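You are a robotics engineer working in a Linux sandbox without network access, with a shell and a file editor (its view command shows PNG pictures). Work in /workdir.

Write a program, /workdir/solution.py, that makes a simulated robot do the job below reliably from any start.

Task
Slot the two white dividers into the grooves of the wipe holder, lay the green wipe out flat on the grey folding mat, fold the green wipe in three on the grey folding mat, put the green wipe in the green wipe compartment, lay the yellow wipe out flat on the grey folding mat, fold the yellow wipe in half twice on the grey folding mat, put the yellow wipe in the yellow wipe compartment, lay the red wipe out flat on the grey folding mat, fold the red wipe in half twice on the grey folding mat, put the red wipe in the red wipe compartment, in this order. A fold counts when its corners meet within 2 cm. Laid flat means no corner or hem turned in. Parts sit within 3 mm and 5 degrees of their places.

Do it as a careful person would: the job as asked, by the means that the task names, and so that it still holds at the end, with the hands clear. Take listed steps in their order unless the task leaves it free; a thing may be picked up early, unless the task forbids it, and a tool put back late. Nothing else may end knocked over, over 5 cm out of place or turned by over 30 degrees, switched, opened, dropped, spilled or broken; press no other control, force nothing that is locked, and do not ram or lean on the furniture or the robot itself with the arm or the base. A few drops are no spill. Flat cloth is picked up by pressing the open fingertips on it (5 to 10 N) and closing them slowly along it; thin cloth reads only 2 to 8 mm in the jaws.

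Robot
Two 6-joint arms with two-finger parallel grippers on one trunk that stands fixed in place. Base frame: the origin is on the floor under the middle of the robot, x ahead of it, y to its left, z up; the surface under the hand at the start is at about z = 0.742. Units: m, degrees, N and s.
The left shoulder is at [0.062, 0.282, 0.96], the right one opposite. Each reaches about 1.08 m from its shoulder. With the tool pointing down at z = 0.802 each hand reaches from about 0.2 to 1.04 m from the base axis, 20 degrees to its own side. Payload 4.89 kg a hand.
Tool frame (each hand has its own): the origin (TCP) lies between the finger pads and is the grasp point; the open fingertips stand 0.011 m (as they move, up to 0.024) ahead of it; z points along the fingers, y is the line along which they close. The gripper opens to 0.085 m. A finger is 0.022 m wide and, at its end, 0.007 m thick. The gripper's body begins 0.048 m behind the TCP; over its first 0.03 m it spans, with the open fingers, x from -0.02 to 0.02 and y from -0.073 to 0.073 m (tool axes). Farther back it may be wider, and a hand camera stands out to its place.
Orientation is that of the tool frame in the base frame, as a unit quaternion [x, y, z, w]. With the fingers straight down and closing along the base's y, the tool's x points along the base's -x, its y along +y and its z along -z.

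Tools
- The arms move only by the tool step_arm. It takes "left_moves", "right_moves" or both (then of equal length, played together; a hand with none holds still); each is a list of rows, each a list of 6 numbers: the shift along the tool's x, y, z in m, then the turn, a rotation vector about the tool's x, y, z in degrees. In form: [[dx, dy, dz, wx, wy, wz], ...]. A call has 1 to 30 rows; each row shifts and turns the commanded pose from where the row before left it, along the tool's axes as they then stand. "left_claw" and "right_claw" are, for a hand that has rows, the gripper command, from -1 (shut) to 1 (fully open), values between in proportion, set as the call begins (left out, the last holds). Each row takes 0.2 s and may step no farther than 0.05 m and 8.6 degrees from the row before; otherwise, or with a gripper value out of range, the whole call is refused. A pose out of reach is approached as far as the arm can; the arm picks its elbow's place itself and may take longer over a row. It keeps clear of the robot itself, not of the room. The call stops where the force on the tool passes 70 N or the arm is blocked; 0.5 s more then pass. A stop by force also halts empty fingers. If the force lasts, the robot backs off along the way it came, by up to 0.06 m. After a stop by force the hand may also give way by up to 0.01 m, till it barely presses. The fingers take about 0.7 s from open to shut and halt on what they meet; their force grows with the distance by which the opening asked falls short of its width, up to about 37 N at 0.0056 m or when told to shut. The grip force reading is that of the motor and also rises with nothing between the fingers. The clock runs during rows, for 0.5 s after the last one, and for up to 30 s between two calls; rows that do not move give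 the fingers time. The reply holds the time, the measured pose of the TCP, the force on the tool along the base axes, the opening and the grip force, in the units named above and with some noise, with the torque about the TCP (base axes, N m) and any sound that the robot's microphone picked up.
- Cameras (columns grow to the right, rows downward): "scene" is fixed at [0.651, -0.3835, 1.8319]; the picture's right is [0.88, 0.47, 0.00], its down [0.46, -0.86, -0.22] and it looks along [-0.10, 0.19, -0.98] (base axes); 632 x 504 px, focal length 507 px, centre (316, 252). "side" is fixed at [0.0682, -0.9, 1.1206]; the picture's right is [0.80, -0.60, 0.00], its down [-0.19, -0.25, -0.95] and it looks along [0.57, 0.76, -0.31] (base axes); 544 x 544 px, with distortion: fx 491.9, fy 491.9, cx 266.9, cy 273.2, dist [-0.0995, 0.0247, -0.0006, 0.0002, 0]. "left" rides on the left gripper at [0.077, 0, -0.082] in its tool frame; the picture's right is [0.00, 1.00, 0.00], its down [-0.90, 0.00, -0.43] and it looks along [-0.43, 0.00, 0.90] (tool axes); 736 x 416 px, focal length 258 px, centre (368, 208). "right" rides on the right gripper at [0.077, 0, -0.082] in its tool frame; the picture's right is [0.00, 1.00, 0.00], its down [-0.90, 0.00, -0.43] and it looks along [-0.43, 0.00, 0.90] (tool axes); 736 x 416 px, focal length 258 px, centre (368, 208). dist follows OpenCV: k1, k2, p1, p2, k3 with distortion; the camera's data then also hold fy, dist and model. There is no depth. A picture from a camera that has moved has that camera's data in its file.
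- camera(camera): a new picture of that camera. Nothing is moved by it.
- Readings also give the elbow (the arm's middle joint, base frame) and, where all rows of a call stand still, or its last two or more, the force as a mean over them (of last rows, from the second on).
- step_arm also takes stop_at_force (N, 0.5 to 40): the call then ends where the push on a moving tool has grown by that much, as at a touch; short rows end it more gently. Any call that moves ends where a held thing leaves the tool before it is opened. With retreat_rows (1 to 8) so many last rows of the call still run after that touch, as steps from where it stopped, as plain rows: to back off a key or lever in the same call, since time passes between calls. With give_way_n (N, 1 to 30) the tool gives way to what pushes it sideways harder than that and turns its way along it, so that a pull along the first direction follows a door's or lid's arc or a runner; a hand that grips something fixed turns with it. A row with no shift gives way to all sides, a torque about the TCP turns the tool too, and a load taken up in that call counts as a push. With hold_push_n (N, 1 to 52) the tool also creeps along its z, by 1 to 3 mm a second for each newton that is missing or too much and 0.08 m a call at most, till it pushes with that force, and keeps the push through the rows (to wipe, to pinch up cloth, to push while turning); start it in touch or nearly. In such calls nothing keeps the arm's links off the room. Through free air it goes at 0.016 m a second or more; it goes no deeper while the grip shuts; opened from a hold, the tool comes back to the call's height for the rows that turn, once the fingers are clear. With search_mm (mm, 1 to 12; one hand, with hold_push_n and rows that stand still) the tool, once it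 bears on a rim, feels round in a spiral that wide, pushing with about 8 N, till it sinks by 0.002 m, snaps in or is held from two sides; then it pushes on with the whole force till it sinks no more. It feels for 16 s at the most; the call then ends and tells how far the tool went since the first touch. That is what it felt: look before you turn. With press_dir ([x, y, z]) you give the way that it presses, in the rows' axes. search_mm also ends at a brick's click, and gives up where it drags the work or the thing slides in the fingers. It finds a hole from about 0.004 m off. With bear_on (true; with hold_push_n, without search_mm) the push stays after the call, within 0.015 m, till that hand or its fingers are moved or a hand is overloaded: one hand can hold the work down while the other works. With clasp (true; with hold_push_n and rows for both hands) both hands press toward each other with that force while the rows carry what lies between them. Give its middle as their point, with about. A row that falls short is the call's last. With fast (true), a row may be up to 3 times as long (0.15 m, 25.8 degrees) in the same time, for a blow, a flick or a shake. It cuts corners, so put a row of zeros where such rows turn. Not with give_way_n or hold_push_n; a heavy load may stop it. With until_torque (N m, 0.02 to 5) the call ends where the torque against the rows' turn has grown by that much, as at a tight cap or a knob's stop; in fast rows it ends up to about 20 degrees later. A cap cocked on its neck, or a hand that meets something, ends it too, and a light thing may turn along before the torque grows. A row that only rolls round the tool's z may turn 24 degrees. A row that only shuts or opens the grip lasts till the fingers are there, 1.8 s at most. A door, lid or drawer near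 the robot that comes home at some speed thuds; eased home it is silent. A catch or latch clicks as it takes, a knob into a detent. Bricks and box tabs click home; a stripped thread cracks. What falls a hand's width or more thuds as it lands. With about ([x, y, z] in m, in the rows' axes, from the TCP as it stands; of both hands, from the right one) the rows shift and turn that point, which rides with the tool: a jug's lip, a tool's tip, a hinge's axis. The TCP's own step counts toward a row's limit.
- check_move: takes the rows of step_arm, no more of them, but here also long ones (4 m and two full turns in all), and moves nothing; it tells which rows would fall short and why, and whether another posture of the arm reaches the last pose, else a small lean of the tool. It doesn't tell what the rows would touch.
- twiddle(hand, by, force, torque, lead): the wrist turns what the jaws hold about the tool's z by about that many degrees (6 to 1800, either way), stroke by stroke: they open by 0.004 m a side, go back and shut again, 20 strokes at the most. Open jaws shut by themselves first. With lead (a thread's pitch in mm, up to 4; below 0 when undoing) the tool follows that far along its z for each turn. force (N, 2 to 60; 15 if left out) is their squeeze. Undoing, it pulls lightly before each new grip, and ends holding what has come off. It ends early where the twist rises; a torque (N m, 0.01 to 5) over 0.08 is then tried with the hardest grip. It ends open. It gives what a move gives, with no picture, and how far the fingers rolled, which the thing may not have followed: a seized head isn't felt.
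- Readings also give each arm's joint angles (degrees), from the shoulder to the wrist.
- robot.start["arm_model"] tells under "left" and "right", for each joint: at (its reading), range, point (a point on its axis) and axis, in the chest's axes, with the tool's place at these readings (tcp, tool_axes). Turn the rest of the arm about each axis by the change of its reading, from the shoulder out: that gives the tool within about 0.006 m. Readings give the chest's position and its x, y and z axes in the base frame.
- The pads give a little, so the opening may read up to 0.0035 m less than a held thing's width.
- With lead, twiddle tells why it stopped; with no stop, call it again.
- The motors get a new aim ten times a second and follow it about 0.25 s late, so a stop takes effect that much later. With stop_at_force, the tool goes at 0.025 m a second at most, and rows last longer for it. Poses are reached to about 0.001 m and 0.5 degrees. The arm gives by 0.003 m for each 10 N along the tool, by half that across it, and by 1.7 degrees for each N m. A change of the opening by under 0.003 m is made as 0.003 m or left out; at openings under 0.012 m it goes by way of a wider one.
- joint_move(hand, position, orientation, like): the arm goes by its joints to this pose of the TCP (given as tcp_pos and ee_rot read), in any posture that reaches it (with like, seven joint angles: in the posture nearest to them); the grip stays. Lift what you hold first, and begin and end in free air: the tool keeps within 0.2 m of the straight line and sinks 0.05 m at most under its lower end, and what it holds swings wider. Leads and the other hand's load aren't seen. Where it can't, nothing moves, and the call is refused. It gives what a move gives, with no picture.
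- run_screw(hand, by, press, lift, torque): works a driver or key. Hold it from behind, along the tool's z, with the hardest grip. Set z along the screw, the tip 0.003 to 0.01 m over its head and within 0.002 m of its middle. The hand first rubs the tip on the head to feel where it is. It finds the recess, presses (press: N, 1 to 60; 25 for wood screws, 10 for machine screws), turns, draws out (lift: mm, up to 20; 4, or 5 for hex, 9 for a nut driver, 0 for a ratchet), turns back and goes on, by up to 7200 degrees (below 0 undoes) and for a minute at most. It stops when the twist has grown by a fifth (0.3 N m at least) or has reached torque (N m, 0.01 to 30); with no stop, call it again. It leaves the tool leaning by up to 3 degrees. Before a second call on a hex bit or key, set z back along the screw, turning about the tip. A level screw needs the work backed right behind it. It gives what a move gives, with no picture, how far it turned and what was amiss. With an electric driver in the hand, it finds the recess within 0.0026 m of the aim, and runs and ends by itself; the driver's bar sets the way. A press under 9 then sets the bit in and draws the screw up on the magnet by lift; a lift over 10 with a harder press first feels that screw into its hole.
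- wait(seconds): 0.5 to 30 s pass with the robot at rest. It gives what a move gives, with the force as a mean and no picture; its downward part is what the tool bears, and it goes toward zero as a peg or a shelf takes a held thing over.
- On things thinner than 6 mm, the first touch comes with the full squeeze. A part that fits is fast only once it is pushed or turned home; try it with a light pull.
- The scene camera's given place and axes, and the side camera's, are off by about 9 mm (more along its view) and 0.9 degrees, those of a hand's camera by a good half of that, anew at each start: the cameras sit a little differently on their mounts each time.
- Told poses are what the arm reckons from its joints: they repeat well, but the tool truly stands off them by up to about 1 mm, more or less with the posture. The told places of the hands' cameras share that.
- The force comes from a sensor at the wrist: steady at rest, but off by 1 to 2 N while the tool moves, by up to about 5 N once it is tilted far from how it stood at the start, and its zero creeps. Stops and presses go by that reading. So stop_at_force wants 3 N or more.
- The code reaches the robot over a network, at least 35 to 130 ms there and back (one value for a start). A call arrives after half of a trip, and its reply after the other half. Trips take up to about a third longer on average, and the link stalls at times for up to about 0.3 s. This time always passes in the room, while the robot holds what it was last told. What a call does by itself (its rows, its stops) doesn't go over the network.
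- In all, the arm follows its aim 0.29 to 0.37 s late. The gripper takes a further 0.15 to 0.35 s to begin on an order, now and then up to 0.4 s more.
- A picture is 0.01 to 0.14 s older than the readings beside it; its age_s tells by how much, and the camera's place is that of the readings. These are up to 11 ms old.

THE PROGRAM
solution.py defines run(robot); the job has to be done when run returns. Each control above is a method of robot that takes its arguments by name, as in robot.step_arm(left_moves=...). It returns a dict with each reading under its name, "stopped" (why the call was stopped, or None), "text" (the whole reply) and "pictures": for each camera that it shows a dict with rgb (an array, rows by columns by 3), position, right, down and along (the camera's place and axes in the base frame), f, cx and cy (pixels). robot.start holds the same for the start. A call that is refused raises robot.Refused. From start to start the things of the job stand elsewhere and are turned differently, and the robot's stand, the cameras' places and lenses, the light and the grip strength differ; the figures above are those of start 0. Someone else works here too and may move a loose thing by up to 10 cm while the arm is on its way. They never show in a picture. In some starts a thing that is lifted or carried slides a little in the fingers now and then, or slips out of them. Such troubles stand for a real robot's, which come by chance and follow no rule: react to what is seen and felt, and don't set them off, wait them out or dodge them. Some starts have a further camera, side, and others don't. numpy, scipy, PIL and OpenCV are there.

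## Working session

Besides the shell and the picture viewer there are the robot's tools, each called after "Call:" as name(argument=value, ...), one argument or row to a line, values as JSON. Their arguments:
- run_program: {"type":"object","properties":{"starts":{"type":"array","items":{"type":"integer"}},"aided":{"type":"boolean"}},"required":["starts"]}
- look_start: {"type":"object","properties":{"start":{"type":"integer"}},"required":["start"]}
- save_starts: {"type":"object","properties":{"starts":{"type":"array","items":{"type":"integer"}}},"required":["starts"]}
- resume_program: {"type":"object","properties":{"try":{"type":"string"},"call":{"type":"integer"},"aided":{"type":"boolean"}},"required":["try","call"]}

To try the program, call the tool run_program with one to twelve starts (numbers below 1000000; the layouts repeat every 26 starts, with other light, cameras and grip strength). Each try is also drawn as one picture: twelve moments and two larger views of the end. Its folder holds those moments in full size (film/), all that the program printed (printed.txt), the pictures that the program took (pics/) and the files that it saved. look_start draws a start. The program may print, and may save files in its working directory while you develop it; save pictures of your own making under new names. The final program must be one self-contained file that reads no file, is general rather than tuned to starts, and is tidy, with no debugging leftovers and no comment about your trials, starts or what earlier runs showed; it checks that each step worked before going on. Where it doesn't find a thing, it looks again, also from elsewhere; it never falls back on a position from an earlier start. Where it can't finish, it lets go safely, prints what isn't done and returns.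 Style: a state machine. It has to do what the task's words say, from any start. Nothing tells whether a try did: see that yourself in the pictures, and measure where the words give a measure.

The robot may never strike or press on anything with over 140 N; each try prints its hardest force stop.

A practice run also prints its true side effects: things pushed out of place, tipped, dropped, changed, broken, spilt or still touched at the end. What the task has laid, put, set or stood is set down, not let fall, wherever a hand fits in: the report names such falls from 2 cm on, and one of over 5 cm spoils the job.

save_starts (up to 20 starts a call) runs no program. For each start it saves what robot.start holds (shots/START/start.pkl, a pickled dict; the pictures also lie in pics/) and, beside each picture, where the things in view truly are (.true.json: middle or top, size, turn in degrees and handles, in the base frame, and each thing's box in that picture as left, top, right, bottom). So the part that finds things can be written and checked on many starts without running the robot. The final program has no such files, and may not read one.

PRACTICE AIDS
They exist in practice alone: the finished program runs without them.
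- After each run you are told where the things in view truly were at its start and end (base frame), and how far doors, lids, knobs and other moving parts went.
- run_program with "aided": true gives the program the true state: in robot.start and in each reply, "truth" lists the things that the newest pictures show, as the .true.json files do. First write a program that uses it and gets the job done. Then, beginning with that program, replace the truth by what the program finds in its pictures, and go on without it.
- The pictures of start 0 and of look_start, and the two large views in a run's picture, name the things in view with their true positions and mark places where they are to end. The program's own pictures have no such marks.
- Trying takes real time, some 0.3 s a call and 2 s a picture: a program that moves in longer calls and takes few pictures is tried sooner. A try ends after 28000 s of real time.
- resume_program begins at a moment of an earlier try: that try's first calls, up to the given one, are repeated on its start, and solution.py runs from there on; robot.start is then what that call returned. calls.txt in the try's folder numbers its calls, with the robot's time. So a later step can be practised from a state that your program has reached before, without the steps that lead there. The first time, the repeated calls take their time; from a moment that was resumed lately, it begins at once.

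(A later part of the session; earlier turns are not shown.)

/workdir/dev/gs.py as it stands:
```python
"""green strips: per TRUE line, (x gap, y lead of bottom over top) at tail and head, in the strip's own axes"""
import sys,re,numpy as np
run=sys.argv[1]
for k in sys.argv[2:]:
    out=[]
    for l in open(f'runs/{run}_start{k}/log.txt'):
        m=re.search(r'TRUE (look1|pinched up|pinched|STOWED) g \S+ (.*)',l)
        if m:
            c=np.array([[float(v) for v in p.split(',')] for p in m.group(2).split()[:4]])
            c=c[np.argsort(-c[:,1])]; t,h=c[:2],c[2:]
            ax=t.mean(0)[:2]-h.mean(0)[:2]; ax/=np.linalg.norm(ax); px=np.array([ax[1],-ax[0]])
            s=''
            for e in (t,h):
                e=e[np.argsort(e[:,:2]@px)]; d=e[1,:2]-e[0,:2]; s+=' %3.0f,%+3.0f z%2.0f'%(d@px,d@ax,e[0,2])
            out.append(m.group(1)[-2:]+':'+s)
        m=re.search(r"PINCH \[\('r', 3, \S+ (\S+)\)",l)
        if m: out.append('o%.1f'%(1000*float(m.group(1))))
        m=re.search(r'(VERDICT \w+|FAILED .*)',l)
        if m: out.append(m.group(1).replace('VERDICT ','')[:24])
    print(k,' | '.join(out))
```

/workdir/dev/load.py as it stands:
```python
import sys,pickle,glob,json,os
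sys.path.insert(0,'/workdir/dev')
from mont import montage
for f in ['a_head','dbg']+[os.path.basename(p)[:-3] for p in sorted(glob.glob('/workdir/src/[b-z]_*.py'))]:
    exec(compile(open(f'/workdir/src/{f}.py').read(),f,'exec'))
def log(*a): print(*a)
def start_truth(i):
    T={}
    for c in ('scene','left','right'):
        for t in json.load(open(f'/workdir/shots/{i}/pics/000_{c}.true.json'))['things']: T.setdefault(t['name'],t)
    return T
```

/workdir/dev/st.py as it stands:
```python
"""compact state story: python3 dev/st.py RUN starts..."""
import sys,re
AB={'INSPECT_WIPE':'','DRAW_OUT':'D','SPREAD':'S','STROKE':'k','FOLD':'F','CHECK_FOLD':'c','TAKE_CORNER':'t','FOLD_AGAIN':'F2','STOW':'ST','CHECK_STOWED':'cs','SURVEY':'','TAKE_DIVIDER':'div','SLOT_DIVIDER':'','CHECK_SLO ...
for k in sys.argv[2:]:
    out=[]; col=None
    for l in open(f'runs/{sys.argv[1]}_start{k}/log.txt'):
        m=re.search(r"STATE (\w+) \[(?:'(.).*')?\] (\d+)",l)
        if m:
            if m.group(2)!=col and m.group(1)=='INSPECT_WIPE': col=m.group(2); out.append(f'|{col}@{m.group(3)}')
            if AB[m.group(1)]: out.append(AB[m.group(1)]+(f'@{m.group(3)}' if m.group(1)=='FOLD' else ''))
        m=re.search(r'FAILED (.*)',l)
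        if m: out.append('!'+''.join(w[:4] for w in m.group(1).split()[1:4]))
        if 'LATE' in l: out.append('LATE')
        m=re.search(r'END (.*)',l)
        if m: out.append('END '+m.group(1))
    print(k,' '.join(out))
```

Call:
run_program(
  starts=[24,25,7,19,14,20,12,3,0,23,2,8],
  aided=true,
)

```text
start 24: the program ran to its end; ended at 173 s after 98 calls; force stops 0; side effects: none; picture: runs/131_start24/film.png
truly, at the start (base frame, m): white divider middle [0.801, -0.465, 0.78], turned -90.0 degrees; white divider middle [0.845, -0.465, 0.78], turned -90.0 degrees; green wipe middle [0.909, 0.005, 0.755], its own corners [[0.916, 0.046, 0.741], [0.874, 0.11, 0.754], [0.9, -0.082, 0.745], [0.988, -0.037, 0.743]], 29% lying open; grey folding mat top [0.588, -0.105, 0.741], turned -90.0 degrees; green wipe compartment top [0.694, -0.473, 0.744], turned -90.0 degrees; yellow wipe middle [0.526, 0.265, 0.755], its own corners [[0.499, 0.227, 0.741], [0.56, 0.16, 0.755], [0.589, 0.354, 0.741], [0.443, 0.379, 0.743]], 38% lying open; yellow wipe compartment top [0.532, -0.387, 0.744], turned -90.0 degrees; red wipe middle [0.77, 0.24, 0.755], its own corners [[0.732, 0.263, 0.741], [0.67, 0.193, 0.756], [0.86, 0.2, 0.741], [0.869, 0.316, 0.742]], 33% lying open; red wipe compartment top [0.532, -0.559, 0.744], turned -90.0 degrees
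truly, at the end (base frame, m): white divider middle [0.801, -0.465, 0.78], turned -90.0 degrees; white divider middle [0.845, -0.465, 0.78], turned -90.0 degrees; green wipe middle [0.587, -0.088, 0.743], its own corners [[0.458, 0.06, 0.745], [0.728, 0.038, 0.756], [0.715, -0.231, 0.753], [0.445, -0.218, 0.742]], 98% lying open; grey folding mat top [0.588, -0.105, 0.741], turned -90.0 degrees; green wipe compartment top [0.694, -0.473, 0.744], turned -90.0 degrees; yellow wipe middle [0.526, 0.265, 0.755], its own corners [[0.499, 0.227, 0.741], [0.56, 0.16, 0.755], [0.589, 0.354, 0.741], [0.443, 0.379, 0.743]], 38% lying open; yellow wipe compartment top [0.532, -0.387, 0.744], turned -90.0 degrees; red wipe middle [0.77, 0.24, 0.755], its own corners [[0.732, 0.263, 0.741], [0.67, 0.193, 0.756], [0.86, 0.2, 0.741], [0.869, 0.316, 0.742]], 33% lying open; red wipe compartment top [0.532, -0.559, 0.744], turned -90.0 degrees
Not done: the green wipe

start 25: the program ran to its end; ended at 186 s after 115 calls; force stops 0; side effects: none; picture: runs/131_start25/film.png
truly, at the start (base frame, m): white divider middle [0.801, -0.415, 0.78], turned -90.0 degrees; white divider middle [0.845, -0.415, 0.78], turned -90.0 degrees; green wipe middle [0.884, -0.012, 0.754], its own corners [[0.921, 0.024, 0.741], [0.871, 0.094, 0.754], [0.845, -0.086, 0.741], [0.919, -0.132, 0.743]], 34% lying open; grey folding mat top [0.588, -0.055, 0.741], turned -90.0 degrees; green wipe compartment top [0.694, -0.423, 0.744], turned -90.0 degrees; yellow wipe middle [0.515, 0.273, 0.758], its own corners [[0.486, 0.245, 0.741], [0.527, 0.172, 0.756], [0.548, 0.354, 0.741], [0.473, 0.37, 0.742]], 26% lying open; yellow wipe compartment top [0.532, -0.337,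 0.744], turned -90.0 degrees; red wipe middle [0.769, 0.358, 0.755], its own corners [[0.744, 0.371, 0.741], [0.663, 0.355, 0.746], [0.847, 0.315, 0.741], [0.867, 0.367, 0.741]], 34% lying open; red wipe compartment top [0.532, -0.509, 0.744], turned -90.0 degrees
truly, at the end (base frame, m): white divider middle [0.801, -0.415, 0.78], turned -90.0 degrees; white divider middle [0.845, -0.415, 0.78], turned -90.0 degrees; green wipe middle [0.643, 0.049, 0.749], its own corners [[0.564, -0.073, 0.747], [0.525, -0.003, 0.757], [0.7, 0.166, 0.741], [0.714, 0.094, 0.744]], 33% lying open; grey folding mat top [0.588, -0.055, 0.741], turned -90.0 degrees; green wipe compartment top [0.694, -0.423, 0.744], turned -90.0 degrees; yellow wipe middle [0.515, 0.273, 0.758], its own corners [[0.486, 0.245, 0.741], [0.527, 0.172, 0.756], [0.548, 0.354, 0.741], [0.473, 0.37, 0.742]], 26% lying open; yellow wipe compartment top [0.532, -0.337, 0.744], turned -90.0 degrees; red wipe middle [0.769, 0.358, 0.755], its own corners [[0.744, 0.371, 0.741], [0.663, 0.355, 0.746], [0.847, 0.315, 0.741], [0.867, 0.367, 0.741]], 34% lying open; red wipe compartment top [0.532, -0.509, 0.744], turned -90.0 degrees
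the green wipe does not lie well in its compartment
Not done: the green wipe

start 7: the program ran to its end; ended at 177 s after 98 calls; force stops 0; side effects: none; picture: runs/131_start7/film.png
truly, at the start (base frame, m): white divider middle [0.851, -0.415, 0.78], turned -90.0 degrees; white divider middle [0.895, -0.415, 0.78], turned -90.0 degrees; green wipe middle [0.907, 0.023, 0.755], its own corners [[0.93, 0.065, 0.741], [0.858, 0.117, 0.767], [0.851, -0.068, 0.741], [0.956, -0.08, 0.743]], 30% lying open; grey folding mat top [0.638, -0.055, 0.741], turned -90.0 degrees; green wipe compartment top [0.744, -0.423, 0.744], turned -90.0 degrees; yellow wipe middle [0.571, 0.302, 0.757], its own corners [[0.551, 0.259, 0.741], [0.622, 0.212, 0.751], [0.58, 0.39, 0.742], [0.523, 0.387, 0.741]], 32% lying open; yellow wipe compartment top [0.582, -0.337, 0.744], turned -90.0 degrees; red wipe middle [0.816, 0.343, 0.756], its own corners [[0.774, 0.365, 0.741], [0.72, 0.298, 0.755], [0.907, 0.298, 0.741], [0.914, 0.45, 0.743]], 37% lying open; red wipe compartment top [0.582, -0.509, 0.744], turned -90.0 degrees
truly, at the end (base frame, m): white divider middle [0.851, -0.415, 0.78], turned -90.0 degrees; white divider middle [0.895, -0.415, 0.78], turned -90.0 degrees; green wipe middle [0.672, -0.002, 0.749], its own corners [[0.666, 0.163, 0.753], [0.539, -0.056, 0.742], [0.646, -0.146, 0.744], [0.686, 0.057, 0.742]], 54% lying open; grey folding mat top [0.638, -0.055, 0.741], turned -90.0 degrees; green wipe compartment top [0.744, -0.423, 0.744], turned -90.0 degrees; yellow wipe middle [0.571, 0.302, 0.757], its own corners [[0.551, 0.259, 0.741], [0.622, 0.212, 0.751], [0.58, 0.39, 0.742], [0.523, 0.387, 0.741]], 32% lying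 open; yellow wipe compartment top [0.582, -0.337, 0.744], turned -90.0 degrees; red wipe middle [0.816, 0.343, 0.756], its own corners [[0.774, 0.365, 0.741], [0.72, 0.298, 0.755], [0.907, 0.298, 0.741], [0.914, 0.45, 0.743]], 37% lying open; red wipe compartment top [0.582, -0.509, 0.744], turned -90.0 degrees
Not done: the green wipe

start 19: the program ran to its end; ended at 187 s after 103 calls; force stops 0; side effects: none; picture: runs/131_start19/film.png
truly, at the start (base frame, m): white divider middle [0.851, -0.465, 0.78], turned -90.0 degrees; white divider middle [0.895, -0.465, 0.78], turned -90.0 degrees; green wipe middle [0.969, -0.031, 0.754], its own corners [[0.974, 0.008, 0.741], [0.905, 0.052, 0.756], [0.936, -0.126, 0.741], [1.061, -0.133, 0.742]], 34% lying open; grey folding mat top [0.638, -0.105, 0.741], turned -90.0 degrees; green wipe compartment top [0.744, -0.473, 0.744], turned -90.0 degrees; yellow wipe middle [0.587, 0.192, 0.756], its own corners [[0.573, 0.159, 0.741], [0.631, 0.101, 0.753], [0.638, 0.287, 0.741], [0.495, 0.291, 0.743]], 34% lying open; yellow wipe compartment top [0.582, -0.387, 0.744], turned -90.0 degrees; red wipe middle [0.883, 0.249, 0.755], its own corners [[0.842, 0.275, 0.741], [0.783, 0.221, 0.748], [0.967, 0.188, 0.741], [0.972, 0.299, 0.741]], 37% lying open; red wipe compartment top [0.582, -0.559, 0.744], turned -90.0 degrees
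truly, at the end (base frame, m): white divider middle [0.851, -0.465, 0.78], turned -90.0 degrees; white divider middle [0.895, -0.465, 0.78], turned -90.0 degrees; green wipe middle [0.671, 0.023, 0.75], its own corners [[0.55, -0.027, 0.742], [0.612, -0.106, 0.746], [0.783, 0.002, 0.747], [0.794, 0.079, 0.742]], 37% lying open; grey folding mat top [0.638, -0.105, 0.741], turned -90.0 degrees; green wipe compartment top [0.744, -0.473, 0.744], turned -90.0 degrees; yellow wipe middle [0.587, 0.192, 0.756], its own corners [[0.573, 0.159, 0.741], [0.631, 0.101, 0.753], [0.638, 0.287, 0.741], [0.495, 0.291, 0.743]], 34% lying open; yellow wipe compartment top [0.582, -0.387, 0.744], turned -90.0 degrees; red wipe middle [0.883, 0.249, 0.755], its own corners [[0.842, 0.275, 0.741], [0.783, 0.221, 0.748], [0.967, 0.188, 0.741], [0.972, 0.299, 0.741]], 37% lying open; red wipe compartment top [0.582, -0.559, 0.744], turned -90.0 degrees
the green wipe does not lie well in its compartment
Not done: the green wipe

start 14: the program ran to its end; ended at 198 s after 112 calls; force stops 0; side effects: none; picture: runs/131_start14/film.png
truly, at the start (base frame, m): white divider middle [0.901, -0.465, 0.78], turned -90.0 degrees; white divider middle [0.945, -0.465, 0.78], turned -90.0 degrees; green wipe middle [0.985, -0.047, 0.755], its own corners [[1.002, -0.011, 0.741], [0.937, 0.05, 0.761], [0.932, -0.134, 0.741], [1.046, -0.155, 0.744]], 32% lying open; grey folding mat top [0.688, -0.105, 0.741], turned -90.0 degrees; green wipe compartment top [0.794, -0.473, 0.744], turned -90.0 degrees; yellow wipe middle [0.605, 0.198, 0.759], its own corners [[0.567, 0.158, 0.741], [0.629, 0.104, 0.762], [0.689, 0.259, 0.741], [0.578, 0.287, 0.743]], 27%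 lying open; yellow wipe compartment top [0.632, -0.387, 0.744], turned -90.0 degrees; red wipe middle [0.891, 0.246, 0.757], its own corners [[0.861, 0.263, 0.741], [0.792, 0.205, 0.75], [0.973, 0.23, 0.742], [0.987, 0.302, 0.741]], 34% lying open; red wipe compartment top [0.632, -0.559, 0.744], turned -90.0 degrees
truly, at the end (base frame, m): white divider middle [0.901, -0.465, 0.78], turned -90.0 degrees; white divider middle [0.945, -0.465, 0.78], turned -90.0 degrees; green wipe middle [0.729, -0.061, 0.747], its own corners [[0.577, -0.161, 0.748], [0.837, -0.183, 0.742], [0.841, -0.054, 0.742], [0.651, 0.082, 0.742]], 74% lying open; grey folding mat top [0.688, -0.105, 0.741], turned -90.0 degrees; green wipe compartment top [0.794, -0.473, 0.744], turned -90.0 degrees; yellow wipe middle [0.605, 0.198, 0.759], its own corners [[0.567, 0.158, 0.741], [0.629, 0.104, 0.762], [0.689, 0.259, 0.741], [0.578, 0.287, 0.743]], 27% lying open; yellow wipe compartment top [0.632, -0.387, 0.744], turned -90.0 degrees; red wipe middle [0.891, 0.246, 0.757], its own corners [[0.861, 0.263, 0.741], [0.792, 0.205, 0.75], [0.973, 0.23, 0.742], [0.987, 0.302, 0.741]], 34% lying open; red wipe compartment top [0.632, -0.559, 0.744], turned -90.0 degrees
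Not done: the green wipe

start 20: the program ran to its end; ended at 173 s after 101 calls; force stops 0; side effects: none; picture: runs/131_start20/film.png
truly, at the start (base frame, m): white divider middle [0.851, -0.415, 0.78], turned -90.0 degrees; white divider middle [0.895, -0.415, 0.78], turned -90.0 degrees; green wipe middle [0.915, -0.017, 0.754], its own corners [[0.944, 0.027, 0.741], [0.885, 0.09, 0.754], [0.862, -0.102, 0.741], [0.984, -0.143, 0.746]], 39% lying open; grey folding mat top [0.638, -0.055, 0.741], turned -90.0 degrees; green wipe compartment top [0.744, -0.423, 0.744], turned -90.0 degrees; yellow wipe middle [0.544, 0.304, 0.754], its own corners [[0.526, 0.243, 0.741], [0.607, 0.211, 0.768], [0.585, 0.398, 0.741], [0.439, 0.376, 0.738]], 38% lying open; yellow wipe compartment top [0.582, -0.337, 0.744], turned -90.0 degrees; red wipe middle [0.85, 0.342, 0.756], its own corners [[0.798, 0.355, 0.741], [0.774, 0.264, 0.761], [0.947, 0.309, 0.741], [0.916, 0.466, 0.744]], 38% lying open; red wipe compartment top [0.582, -0.509, 0.744], turned -90.0 degrees
truly, at the end (base frame, m): white divider middle [0.851, -0.415, 0.78], turned -90.0 degrees; white divider middle [0.895, -0.415, 0.78], turned -90.0 degrees; green wipe middle [0.633, -0.041, 0.743], its own corners [[0.762, -0.183, 0.753], [0.773, 0.092, 0.754], [0.5, 0.104, 0.742], [0.492, -0.171, 0.746]], 100% lying open; grey folding mat top [0.638, -0.055, 0.741], turned -90.0 degrees; green wipe compartment top [0.744, -0.423, 0.744], turned -90.0 degrees; yellow wipe middle [0.544, 0.304, 0.754], its own corners [[0.526, 0.243, 0.741], [0.607, 0.211, 0.768], [0.585, 0.398, 0.741], [0.439, 0.376, 0.738]], 38% lying open; yellow wipe compartment top [0.582, -0.337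, 0.744], turned -90.0 degrees; red wipe middle [0.85, 0.342, 0.756], its own corners [[0.798, 0.355, 0.741], [0.774, 0.264, 0.761], [0.947, 0.309, 0.741], [0.916, 0.466, 0.744]], 38% lying open; red wipe compartment top [0.582, -0.509, 0.744], turned -90.0 degrees
Not done: the green wipe

start 12: the program ran to its end; ended at 213 s after 128 calls; force stops 0; side effects: none; picture: runs/131_start12/film.png
truly, at the start (base frame, m): white divider middle [0.801, -0.465, 0.78], turned -90.0 degrees; white divider middle [0.845, -0.465, 0.78], turned -90.0 degrees; green wipe middle [0.867, -0.039, 0.754], its own corners [[0.888, 0.01, 0.743], [0.821, 0.057, 0.749], [0.807, -0.134, 0.741], [0.923, -0.116, 0.741]], 39% lying open; grey folding mat top [0.588, -0.105, 0.741], turned -90.0 degrees; green wipe compartment top [0.694, -0.473, 0.744], turned -90.0 degrees; yellow wipe middle [0.526, 0.202, 0.757], its own corners [[0.503, 0.173, 0.742], [0.561, 0.104, 0.761], [0.592, 0.272, 0.741], [0.49, 0.306, 0.741]], 36% lying open; yellow wipe compartment top [0.532, -0.387, 0.744], turned -90.0 degrees; red wipe middle [0.819, 0.264, 0.756], its own corners [[0.78, 0.291, 0.741], [0.719, 0.223, 0.761], [0.906, 0.253, 0.741], [0.862, 0.34, 0.743]], 27% lying open; red wipe compartment top [0.532, -0.559, 0.744], turned -90.0 degrees
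truly, at the end (base frame, m): white divider middle [0.801, -0.465, 0.78], turned -90.0 degrees; white divider middle [0.845, -0.465, 0.78], turned -90.0 degrees; green wipe middle [0.687, -0.461, 0.748], its own corners [[0.717, -0.319, 0.747], [0.642, -0.333, 0.755], [0.664, -0.6, 0.758], [0.732, -0.595, 0.745]], 34% lying open; grey folding mat top [0.588, -0.105, 0.741], turned -90.0 degrees; green wipe compartment top [0.694, -0.473, 0.744], turned -90.0 degrees; yellow wipe middle [0.526, 0.202, 0.757], its own corners [[0.503, 0.173, 0.742], [0.561, 0.104, 0.761], [0.592, 0.272, 0.741], [0.49, 0.306, 0.741]], 36% lying open; yellow wipe compartment top [0.532, -0.387, 0.744], turned -90.0 degrees; red wipe middle [0.819, 0.264, 0.756], its own corners [[0.78, 0.291, 0.741], [0.719, 0.223, 0.761], [0.906, 0.253, 0.741], [0.862, 0.34, 0.743]], 27% lying open; red wipe compartment top [0.532, -0.559, 0.744], turned -90.0 degrees
spread: the pinch did not catch the wipe
Done.

start 3: the program ran to its end; ended at 221 s after 119 calls; force stops 0; side effects: none; picture: runs/131_start3/film.png
truly, at the start (base frame, m): white divider middle [0.851, -0.365, 0.78], turned -90.0 degrees; white divider middle [0.895, -0.365, 0.78], turned -90.0 degrees; green wipe middle [0.965, 0.05, 0.755], its own corners [[0.987, 0.089, 0.741], [0.927, 0.143, 0.749], [0.958, -0.041, 0.741], [1.034, -0.049, 0.743]], 30% lying open; grey folding mat top [0.638, -0.005, 0.741], turned -90.0 degrees; green wipe compartment top [0.744, -0.373, 0.744], turned -90.0 degrees; yellow wipe middle [0.571, 0.346, 0.757], its own corners [[0.56, 0.313, 0.741], [0.637, 0.269, 0.752], [0.578, 0.431, 0.741], [0.498, 0.413, 0.741]], 34% lying open; yellow wipe compartment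 top [0.582, -0.287, 0.744], turned -90.0 degrees; red wipe middle [0.848, 0.358, 0.757], its own corners [[0.817, 0.393, 0.741], [0.754, 0.327, 0.765], [0.925, 0.272, 0.741], [0.938, 0.363, 0.741]], 29% lying open; red wipe compartment top [0.582, -0.459, 0.744], turned -90.0 degrees
truly, at the end (base frame, m): white divider middle [0.851, -0.365, 0.78], turned -90.0 degrees; white divider middle [0.895, -0.365, 0.78], turned -90.0 degrees; green wipe middle [0.747, -0.36, 0.749], its own corners [[0.718, -0.241, 0.776], [0.786, -0.229, 0.762], [0.79, -0.495, 0.745], [0.711, -0.49, 0.755]], 35% lying open; grey folding mat top [0.638, -0.005, 0.741], turned -90.0 degrees; green wipe compartment top [0.744, -0.373, 0.744], turned -90.0 degrees; yellow wipe middle [0.571, 0.346, 0.757], its own corners [[0.56, 0.313, 0.741], [0.637, 0.269, 0.752], [0.578, 0.431, 0.741], [0.498, 0.413, 0.741]], 34% lying open; yellow wipe compartment top [0.582, -0.287, 0.744], turned -90.0 degrees; red wipe middle [0.848, 0.358, 0.757], its own corners [[0.817, 0.393, 0.741], [0.754, 0.327, 0.765], [0.925, 0.272, 0.741], [0.938, 0.363, 0.741]], 29% lying open; red wipe compartment top [0.582, -0.459, 0.744], turned -90.0 degrees
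Done.

start 0: the program ran to its end; ended at 187 s after 113 calls; force stops 0; side effects: none; picture: runs/131_start0/film.png
truly, at the start (base frame, m): white divider middle [0.751, -0.365, 0.78], turned -90.0 degrees; white divider middle [0.795, -0.365, 0.78], turned -90.0 degrees; green wipe middle [0.797, 0.071, 0.754], its own corners [[0.825, 0.111, 0.741], [0.758, 0.168, 0.753], [0.774, -0.025, 0.741], [0.88, 0.017, 0.743]], 29% lying open; grey folding mat top [0.538, -0.005, 0.741], turned -90.0 degrees; green wipe compartment top [0.644, -0.373, 0.744], turned -90.0 degrees; yellow wipe middle [0.503, 0.321, 0.756], its own corners [[0.481, 0.269, 0.741], [0.549, 0.222, 0.754], [0.501, 0.393, 0.744], [0.45, 0.409, 0.741]], 35% lying open; yellow wipe compartment top [0.482, -0.287, 0.744], turned -90.0 degrees; red wipe middle [0.726, 0.407, 0.757], its own corners [[0.687, 0.435, 0.741], [0.633, 0.367, 0.76], [0.809, 0.396, 0.741], [0.765, 0.482, 0.743]], 26% lying open; red wipe compartment top [0.482, -0.459, 0.744], turned -90.0 degrees
truly, at the end (base frame, m): white divider middle [0.751, -0.365, 0.78], turned -90.0 degrees; white divider middle [0.795, -0.365, 0.78], turned -90.0 degrees; green wipe middle [0.557, 0.016, 0.743], its own corners [[0.663, -0.125, 0.742], [0.426, -0.107, 0.758], [0.432, 0.164, 0.75], [0.702, 0.138, 0.748]], 97% lying open; grey folding mat top [0.538, -0.005, 0.741], turned -90.0 degrees; green wipe compartment top [0.644, -0.373, 0.744], turned -90.0 degrees; yellow wipe middle [0.503, 0.321, 0.756], its own corners [[0.481, 0.269, 0.741], [0.549, 0.222, 0.754], [0.501, 0.393, 0.744], [0.45, 0.409, 0.741]], 35% lying open; yellow wipe compartment top [0.482, -0.287, 0.744], turned -90.0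 degrees; red wipe middle [0.726, 0.407, 0.757], its own corners [[0.687, 0.435, 0.741], [0.633, 0.367, 0.76], [0.809, 0.396, 0.741], [0.765, 0.482, 0.743]], 26% lying open; red wipe compartment top [0.482, -0.459, 0.744], turned -90.0 degrees
spread: the pinch did not catch the wipe
Not done: the green wipe

start 23: the program ran to its end; ended at 204 s after 122 calls; force stops 0; side effects: none; picture: runs/131_start23/film.png
truly, at the start (base frame, m): white divider middle [0.751, -0.465, 0.78], turned -90.0 degrees; white divider middle [0.795, -0.465, 0.78], turned -90.0 degrees; green wipe middle [0.848, 0.019, 0.757], its own corners [[0.874, 0.054, 0.741], [0.816, 0.109, 0.757], [0.859, -0.016, 0.741], [0.899, -0.078, 0.743]], 25% lying open; grey folding mat top [0.538, -0.105, 0.741], turned -90.0 degrees; green wipe compartment top [0.644, -0.473, 0.744], turned -90.0 degrees; yellow wipe middle [0.479, 0.278, 0.757], its own corners [[0.471, 0.247, 0.741], [0.559, 0.216, 0.751], [0.514, 0.382, 0.741], [0.384, 0.355, 0.741]], 33% lying open; yellow wipe compartment top [0.482, -0.387, 0.744], turned -90.0 degrees; red wipe middle [0.72, 0.24, 0.755], its own corners [[0.682, 0.263, 0.741], [0.62, 0.193, 0.756], [0.81, 0.2, 0.741], [0.819, 0.316, 0.742]], 33% lying open; red wipe compartment top [0.482, -0.559, 0.744], turned -90.0 degrees
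truly, at the end (base frame, m): white divider middle [0.751, -0.465, 0.78], turned -90.0 degrees; white divider middle [0.795, -0.465, 0.78], turned -90.0 degrees; green wipe middle [0.576, -0.106, 0.745], its own corners [[0.434, 0.02, 0.742], [0.47, -0.254, 0.748], [0.648, -0.239, 0.748], [0.623, 0.031, 0.747]], 80% lying open; grey folding mat top [0.538, -0.105, 0.741], turned -90.0 degrees; green wipe compartment top [0.644, -0.473, 0.744], turned -90.0 degrees; yellow wipe middle [0.479, 0.278, 0.757], its own corners [[0.471, 0.247, 0.741], [0.559, 0.216, 0.751], [0.514, 0.382, 0.741], [0.384, 0.355, 0.741]], 33% lying open; yellow wipe compartment top [0.482, -0.387, 0.744], turned -90.0 degrees; red wipe middle [0.72, 0.24, 0.755], its own corners [[0.682, 0.263, 0.741], [0.62, 0.193, 0.756], [0.81, 0.2, 0.741], [0.819, 0.316, 0.742]], 33% lying open; red wipe compartment top [0.482, -0.559, 0.744], turned -90.0 degrees
Not done: the green wipe

start 2: the program ran to its end; ended at 201 s after 114 calls; force stops 0; side effects: none; picture: runs/131_start2/film.png
truly, at the start (base frame, m): white divider middle [0.751, -0.465, 0.78], turned -90.0 degrees; white divider middle [0.795, -0.465, 0.78], turned -90.0 degrees; green wipe middle [0.819, -0.05, 0.757], its own corners [[0.842, -0.022, 0.741], [0.789, 0.05, 0.756], [0.741, -0.131, 0.741], [0.886, -0.163, 0.742]], 36% lying open; grey folding mat top [0.538, -0.105, 0.741], turned -90.0 degrees; green wipe compartment top [0.644, -0.473, 0.744], turned -90.0 degrees; yellow wipe middle [0.497, 0.294, 0.757], its own corners [[0.483, 0.26, 0.741], [0.556, 0.209, 0.759], [0.536, 0.397, 0.741], [0.422, 0.389, 0.744]], 30% lying open; yellow wipe compartment top [0.482, -0.387, 0.744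], turned -90.0 degrees; red wipe middle [0.749, 0.25, 0.756], its own corners [[0.721, 0.272, 0.741], [0.647, 0.233, 0.752], [0.825, 0.172, 0.741], [0.873, 0.306, 0.744]], 35% lying open; red wipe compartment top [0.482, -0.559, 0.744], turned -90.0 degrees
truly, at the end (base frame, m): white divider middle [0.751, -0.465, 0.78], turned -90.0 degrees; white divider middle [0.795, -0.465, 0.78], turned -90.0 degrees; green wipe middle [0.648, -0.46, 0.748], its own corners [[0.611, -0.592, 0.767], [0.618, -0.325, 0.76], [0.7, -0.325, 0.745], [0.69, -0.592, 0.748]], 35% lying open; grey folding mat top [0.538, -0.105, 0.741], turned -90.0 degrees; green wipe compartment top [0.644, -0.473, 0.744], turned -90.0 degrees; yellow wipe middle [0.497, 0.294, 0.757], its own corners [[0.483, 0.26, 0.741], [0.556, 0.209, 0.759], [0.536, 0.397, 0.741], [0.422, 0.389, 0.744]], 30% lying open; yellow wipe compartment top [0.482, -0.387, 0.744], turned -90.0 degrees; red wipe middle [0.749, 0.25, 0.756], its own corners [[0.721, 0.272, 0.741], [0.647, 0.233, 0.752], [0.825, 0.172, 0.741], [0.873, 0.306, 0.744]], 35% lying open; red wipe compartment top [0.482, -0.559, 0.744], turned -90.0 degrees
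spread: the pinch did not catch the wipe
Done.

start 8: the program ran to its end; ended at 185 s after 114 calls; force stops 0; side effects: none; picture: runs/131_start8/film.png
truly, at the start (base frame, m): white divider middle [0.701, -0.315, 0.78], turned -90.0 degrees; white divider middle [0.745, -0.315, 0.78], turned -90.0 degrees; green wipe middle [0.755, 0.122, 0.756], its own corners [[0.782, 0.16, 0.741], [0.712, 0.221, 0.763], [0.699, 0.025, 0.741], [0.831, 0.019, 0.745]], 33% lying open; grey folding mat top [0.488, 0.045, 0.741], turned -90.0 degrees; green wipe compartment top [0.594, -0.323, 0.744], turned -90.0 degrees; yellow wipe middle [0.431, 0.362, 0.756], its own corners [[0.416, 0.325, 0.741], [0.477, 0.258, 0.759], [0.478, 0.458, 0.741], [0.368, 0.451, 0.741]], 34% lying open; yellow wipe compartment top [0.432, -0.237, 0.744], turned -90.0 degrees; red wipe middle [0.689, 0.459, 0.755], its own corners [[0.654, 0.463, 0.741], [0.623, 0.381, 0.756], [0.783, 0.444, 0.741], [0.747, 0.572, 0.742]], 36% lying open; red wipe compartment top [0.432, -0.409, 0.744], turned -90.0 degrees
truly, at the end (base frame, m): white divider middle [0.701, -0.315, 0.78], turned -90.0 degrees; white divider middle [0.745, -0.315, 0.78], turned -90.0 degrees; green wipe middle [0.534, 0.115, 0.748], its own corners [[0.383, 0.032, 0.751], [0.449, 0.076, 0.754], [0.624, 0.273, 0.741], [0.536, 0.032, 0.742]], 43% lying open; grey folding mat top [0.488, 0.045, 0.741], turned -90.0 degrees; green wipe compartment top [0.594, -0.323, 0.744], turned -90.0 degrees; yellow wipe middle [0.431, 0.362, 0.756], its own corners [[0.416, 0.325, 0.741], [0.477, 0.258, 0.759], [0.478, 0.458, 0.741], [0.368, 0.451, 0.741]], 34% lying open; yellow wipe compartment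 top [0.432, -0.237, 0.744], turned -90.0 degrees; red wipe middle [0.689, 0.459, 0.755], its own corners [[0.654, 0.463, 0.741], [0.623, 0.381, 0.756], [0.783, 0.444, 0.741], [0.747, 0.572, 0.742]], 36% lying open; red wipe compartment top [0.432, -0.409, 0.744], turned -90.0 degrees
the green wipe does not lie well in its compartment
Not done: the green wipe
```

```bash
cd /workdir && S="24 25 7 19 14 20 12 3 0 23 2 8"; python3 dev/gs.py 131 $S; python3 dev/st.py 131 $S; grep -h -E "BEYOND|SIZE -1" runs/131_start*/log.txt
```

```text
24 
25 k1:  85, -4 z 2  78, -9 z 7 | True | o6.4 | ed:  84, -1 z 2  61,-18 z12 | up:  88, +1 z 4  74,-13 z69 | ED: 107, +7 z16  81,-18 z 9 | False
7 
19 k1:  81, -2 z 7  77, -4 z 8 | True | o7.5 | ed:  81, -0 z 7  68, +2 z13 | up:  81, +1 z 7  67, +3 z72 | ED:  83, +1 z11  67,+20 z18 | False
14 
20 
12 FAILED the pinch did not | k1:  76, +3 z11  67, +2 z16 | True | o4.0 | ed:  76, +4 z10  57, +1 z28 | up:  76, +4 z11  59, +2 z86 | ED:  76, +9 z14  68, +0 z17 | True
3 k1:  68, -1 z24  75, -9 z17 | True | o8.4 | ed:  68, +0 z24  72, +4 z12 | up:  69, +4 z24  71, +5 z69 | ED:  68,+12 z35  79, -5 z14 | True
0 FAILED the pinch did not
23 
2 FAILED the pinch did not | k1:  83, +1 z21  83, -2 z14 | True | o6.9 | ed:  83, -0 z20  73, +4 z28 | up:  83, +0 z17  74, +3 z85 | ED:  82, +3 z19  79, +3 z26 | True
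8 k1:  84, -1 z21  79, -8 z13 | True | o6.0 | ed:  85, +4 z22  60,-21 z12 | up:  86, +3 z22  73,-15 z71 | ED: 103, +1 z10  81,-12 z16 | True
24 |g@10 D S S S S F@171 END ['the green wipe'] 173
25 |g@9 D S S F@99 c ST cs D END ['the green wipe'] 186
7 |g@10 D S D D D END ['the green wipe'] 177
19 |g@12 D S F@78 c ST cs D END ['the green wipe'] 187
14 |g@12 D S S S S END ['the green wipe'] 198
20 |g@11 D S S S S F@170 END ['the green wipe'] 172
12 |g@10 D S !pincdidnot D S S F@150 c ST cs END [] 213
3 |g@10 D S D S F@149 c ST cs END [] 221
0 |g@9 D S S S !pincdidnot S S END ['the green wipe'] 187
23 |g@9 D S S S S S END ['the green wipe'] 204
2 |g@10 D S !pincdidnot S S F@134 c ST cs END [] 201
8 |g@9 D S S F@99 c ST cs D END ['the green wipe'] 185
[  486] BEYOND -5 [  7. -15.]
[  486] SIZE -1 [[4.0, -12.0], [0.0, -10.0]] blunt 4 setback 16 dent [1. 1. 2. 1.]
[  313] BEYOND 11 [-15. -17.]
[  313] SIZE -1 [[5.0, 30.0], [-16.0, -19.0]] blunt 21 setback 25 dent [1. 4. 7. 1.]
[  460] BEYOND -8 [ -4. -18.]
[  460] SIZE -1 [[6.0, 5.0], [-15.0, -2.0]] blunt 11 setback 16 dent [4. 1. 1. 2.]
[  352] BEYOND 17 [  9. -18.]
[  352] SIZE -1 [[20.0, -0.0], [-7.0, -19.0]] blunt 9 setback 41 dent [1. 1. 2. 2.]
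[  510] BEYOND -11 [ -2. -18.]
[  510] SIZE -1 [[5.0, 5.0], [2.0, -13.0]] blunt 4 setback 36 dent [1. 2. 1. 1.]
[  362] BEYOND 18 [ 10. -20.]
[  363] SIZE -1 [[14.0, -1.0], [-7.0, -18.0]] blunt 4 setback 12 dent [1. 2. 1. 1.]
```

```bash
cd /workdir && N=2 python3 dev/pick.py 131 '(look1|STOWED) g' 0.165 6 0.8 25 19 12 3 2 8; grep -h -E "TRUE (look1|pinched|laid|STOWED)|OUT|lean" runs/131_start{25,8,19,3}/log.txt
```

```text
[   18] STATE DRAW_OUT ['green'] 15
[  236] lean 35
[  260] TRUE look1 g 0.35 120,-120,10 42,-115,7 23,156,2 108,157,8 
[  260] OUT [[29, -122], [123, -121], [114, 163], [17, 159]]
[  320] TRUE pinched g 0.29 100,-95,3 39,-78,12 23,156,2 107,157,8 
[  324] TRUE pinched up g 0.3 113,-87,42 38,-78,69 19,145,4 107,151,10 
[  344] TRUE laid g 0.34 151,-479,4 73,-464,21 25,-241,16 130,-219,15 
[  352] TRUE STOWED g 0.37 156,-491,6 73,-485,9 25,-241,16 130,-219,15 
[  357] STATE DRAW_OUT ['green'] 158
[   19] STATE DRAW_OUT ['green'] 15
[  254] lean 45
[  276] TRUE look1 g 0.34 113,-125,7 34,-116,13 34,155,21 118,153,8 
[  276] OUT [[20, -120], [116, -126], [122, 160], [32, 159]]
[  322] TRUE pinched g 0.3 94,-104,2 35,-81,12 32,152,22 117,153,10 
[  331] TRUE pinched up g 0.29 108,-96,44 35,-81,71 28,140,22 114,143,11 
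[  354] TRUE laid g 0.33 151,-475,4 72,-461,19 22,-234,10 123,-215,16 
[  362] TRUE STOWED g 0.36 158,-486,6 76,-488,16 22,-233,10 123,-215,16 
[  367] STATE DRAW_OUT ['green'] 158
[   20] STATE DRAW_OUT ['green'] 17
[  180] lean 20
[  211] TRUE look1 g 0.36 39,-123,8 116,-129,8 124,149,5 43,153,7 
[  211] OUT [[20, -126], [118, -129], [125, 156], [29, 157]]
[  268] TRUE pinched g 0.31 42,-89,13 110,-89,4 124,149,5 43,152,7 
[  274] TRUE pinched up g 0.29 42,-88,72 109,-87,59 123,144,5 42,145,7 
[  297] TRUE laid g 0.32 81,-466,24 147,-465,10 168,-223,6 85,-220,11 
[  312] TRUE STOWED g 0.35 79,-484,18 147,-468,4 168,-223,6 85,-220,11 
[  319] STATE DRAW_OUT ['green'] 149
[   20] STATE DRAW_OUT ['green'] 17
[  213] STATE DRAW_OUT ['green'] 91
[  391] lean 25
[  426] TRUE look1 g 0.36 57,149,24 125,145,10 116,-131,1 41,-119,17 
[  426] OUT [[21, -126], [121, -132], [133, 160], [37, 158]]
[  484] TRUE pinched g 0.31 57,148,24 125,145,10 115,-88,14 43,-88,12 
[  490] TRUE pinched up g 0.3 56,141,24 125,141,13 114,-85,71 43,-86,69 
[  504] TRUE laid g 0.32 80,-236,35 148,-224,21 152,-459,23 79,-464,22 
[  510] TRUE STOWED g 0.35 80,-236,35 148,-224,21 152,-490,4 73,-485,14 
```

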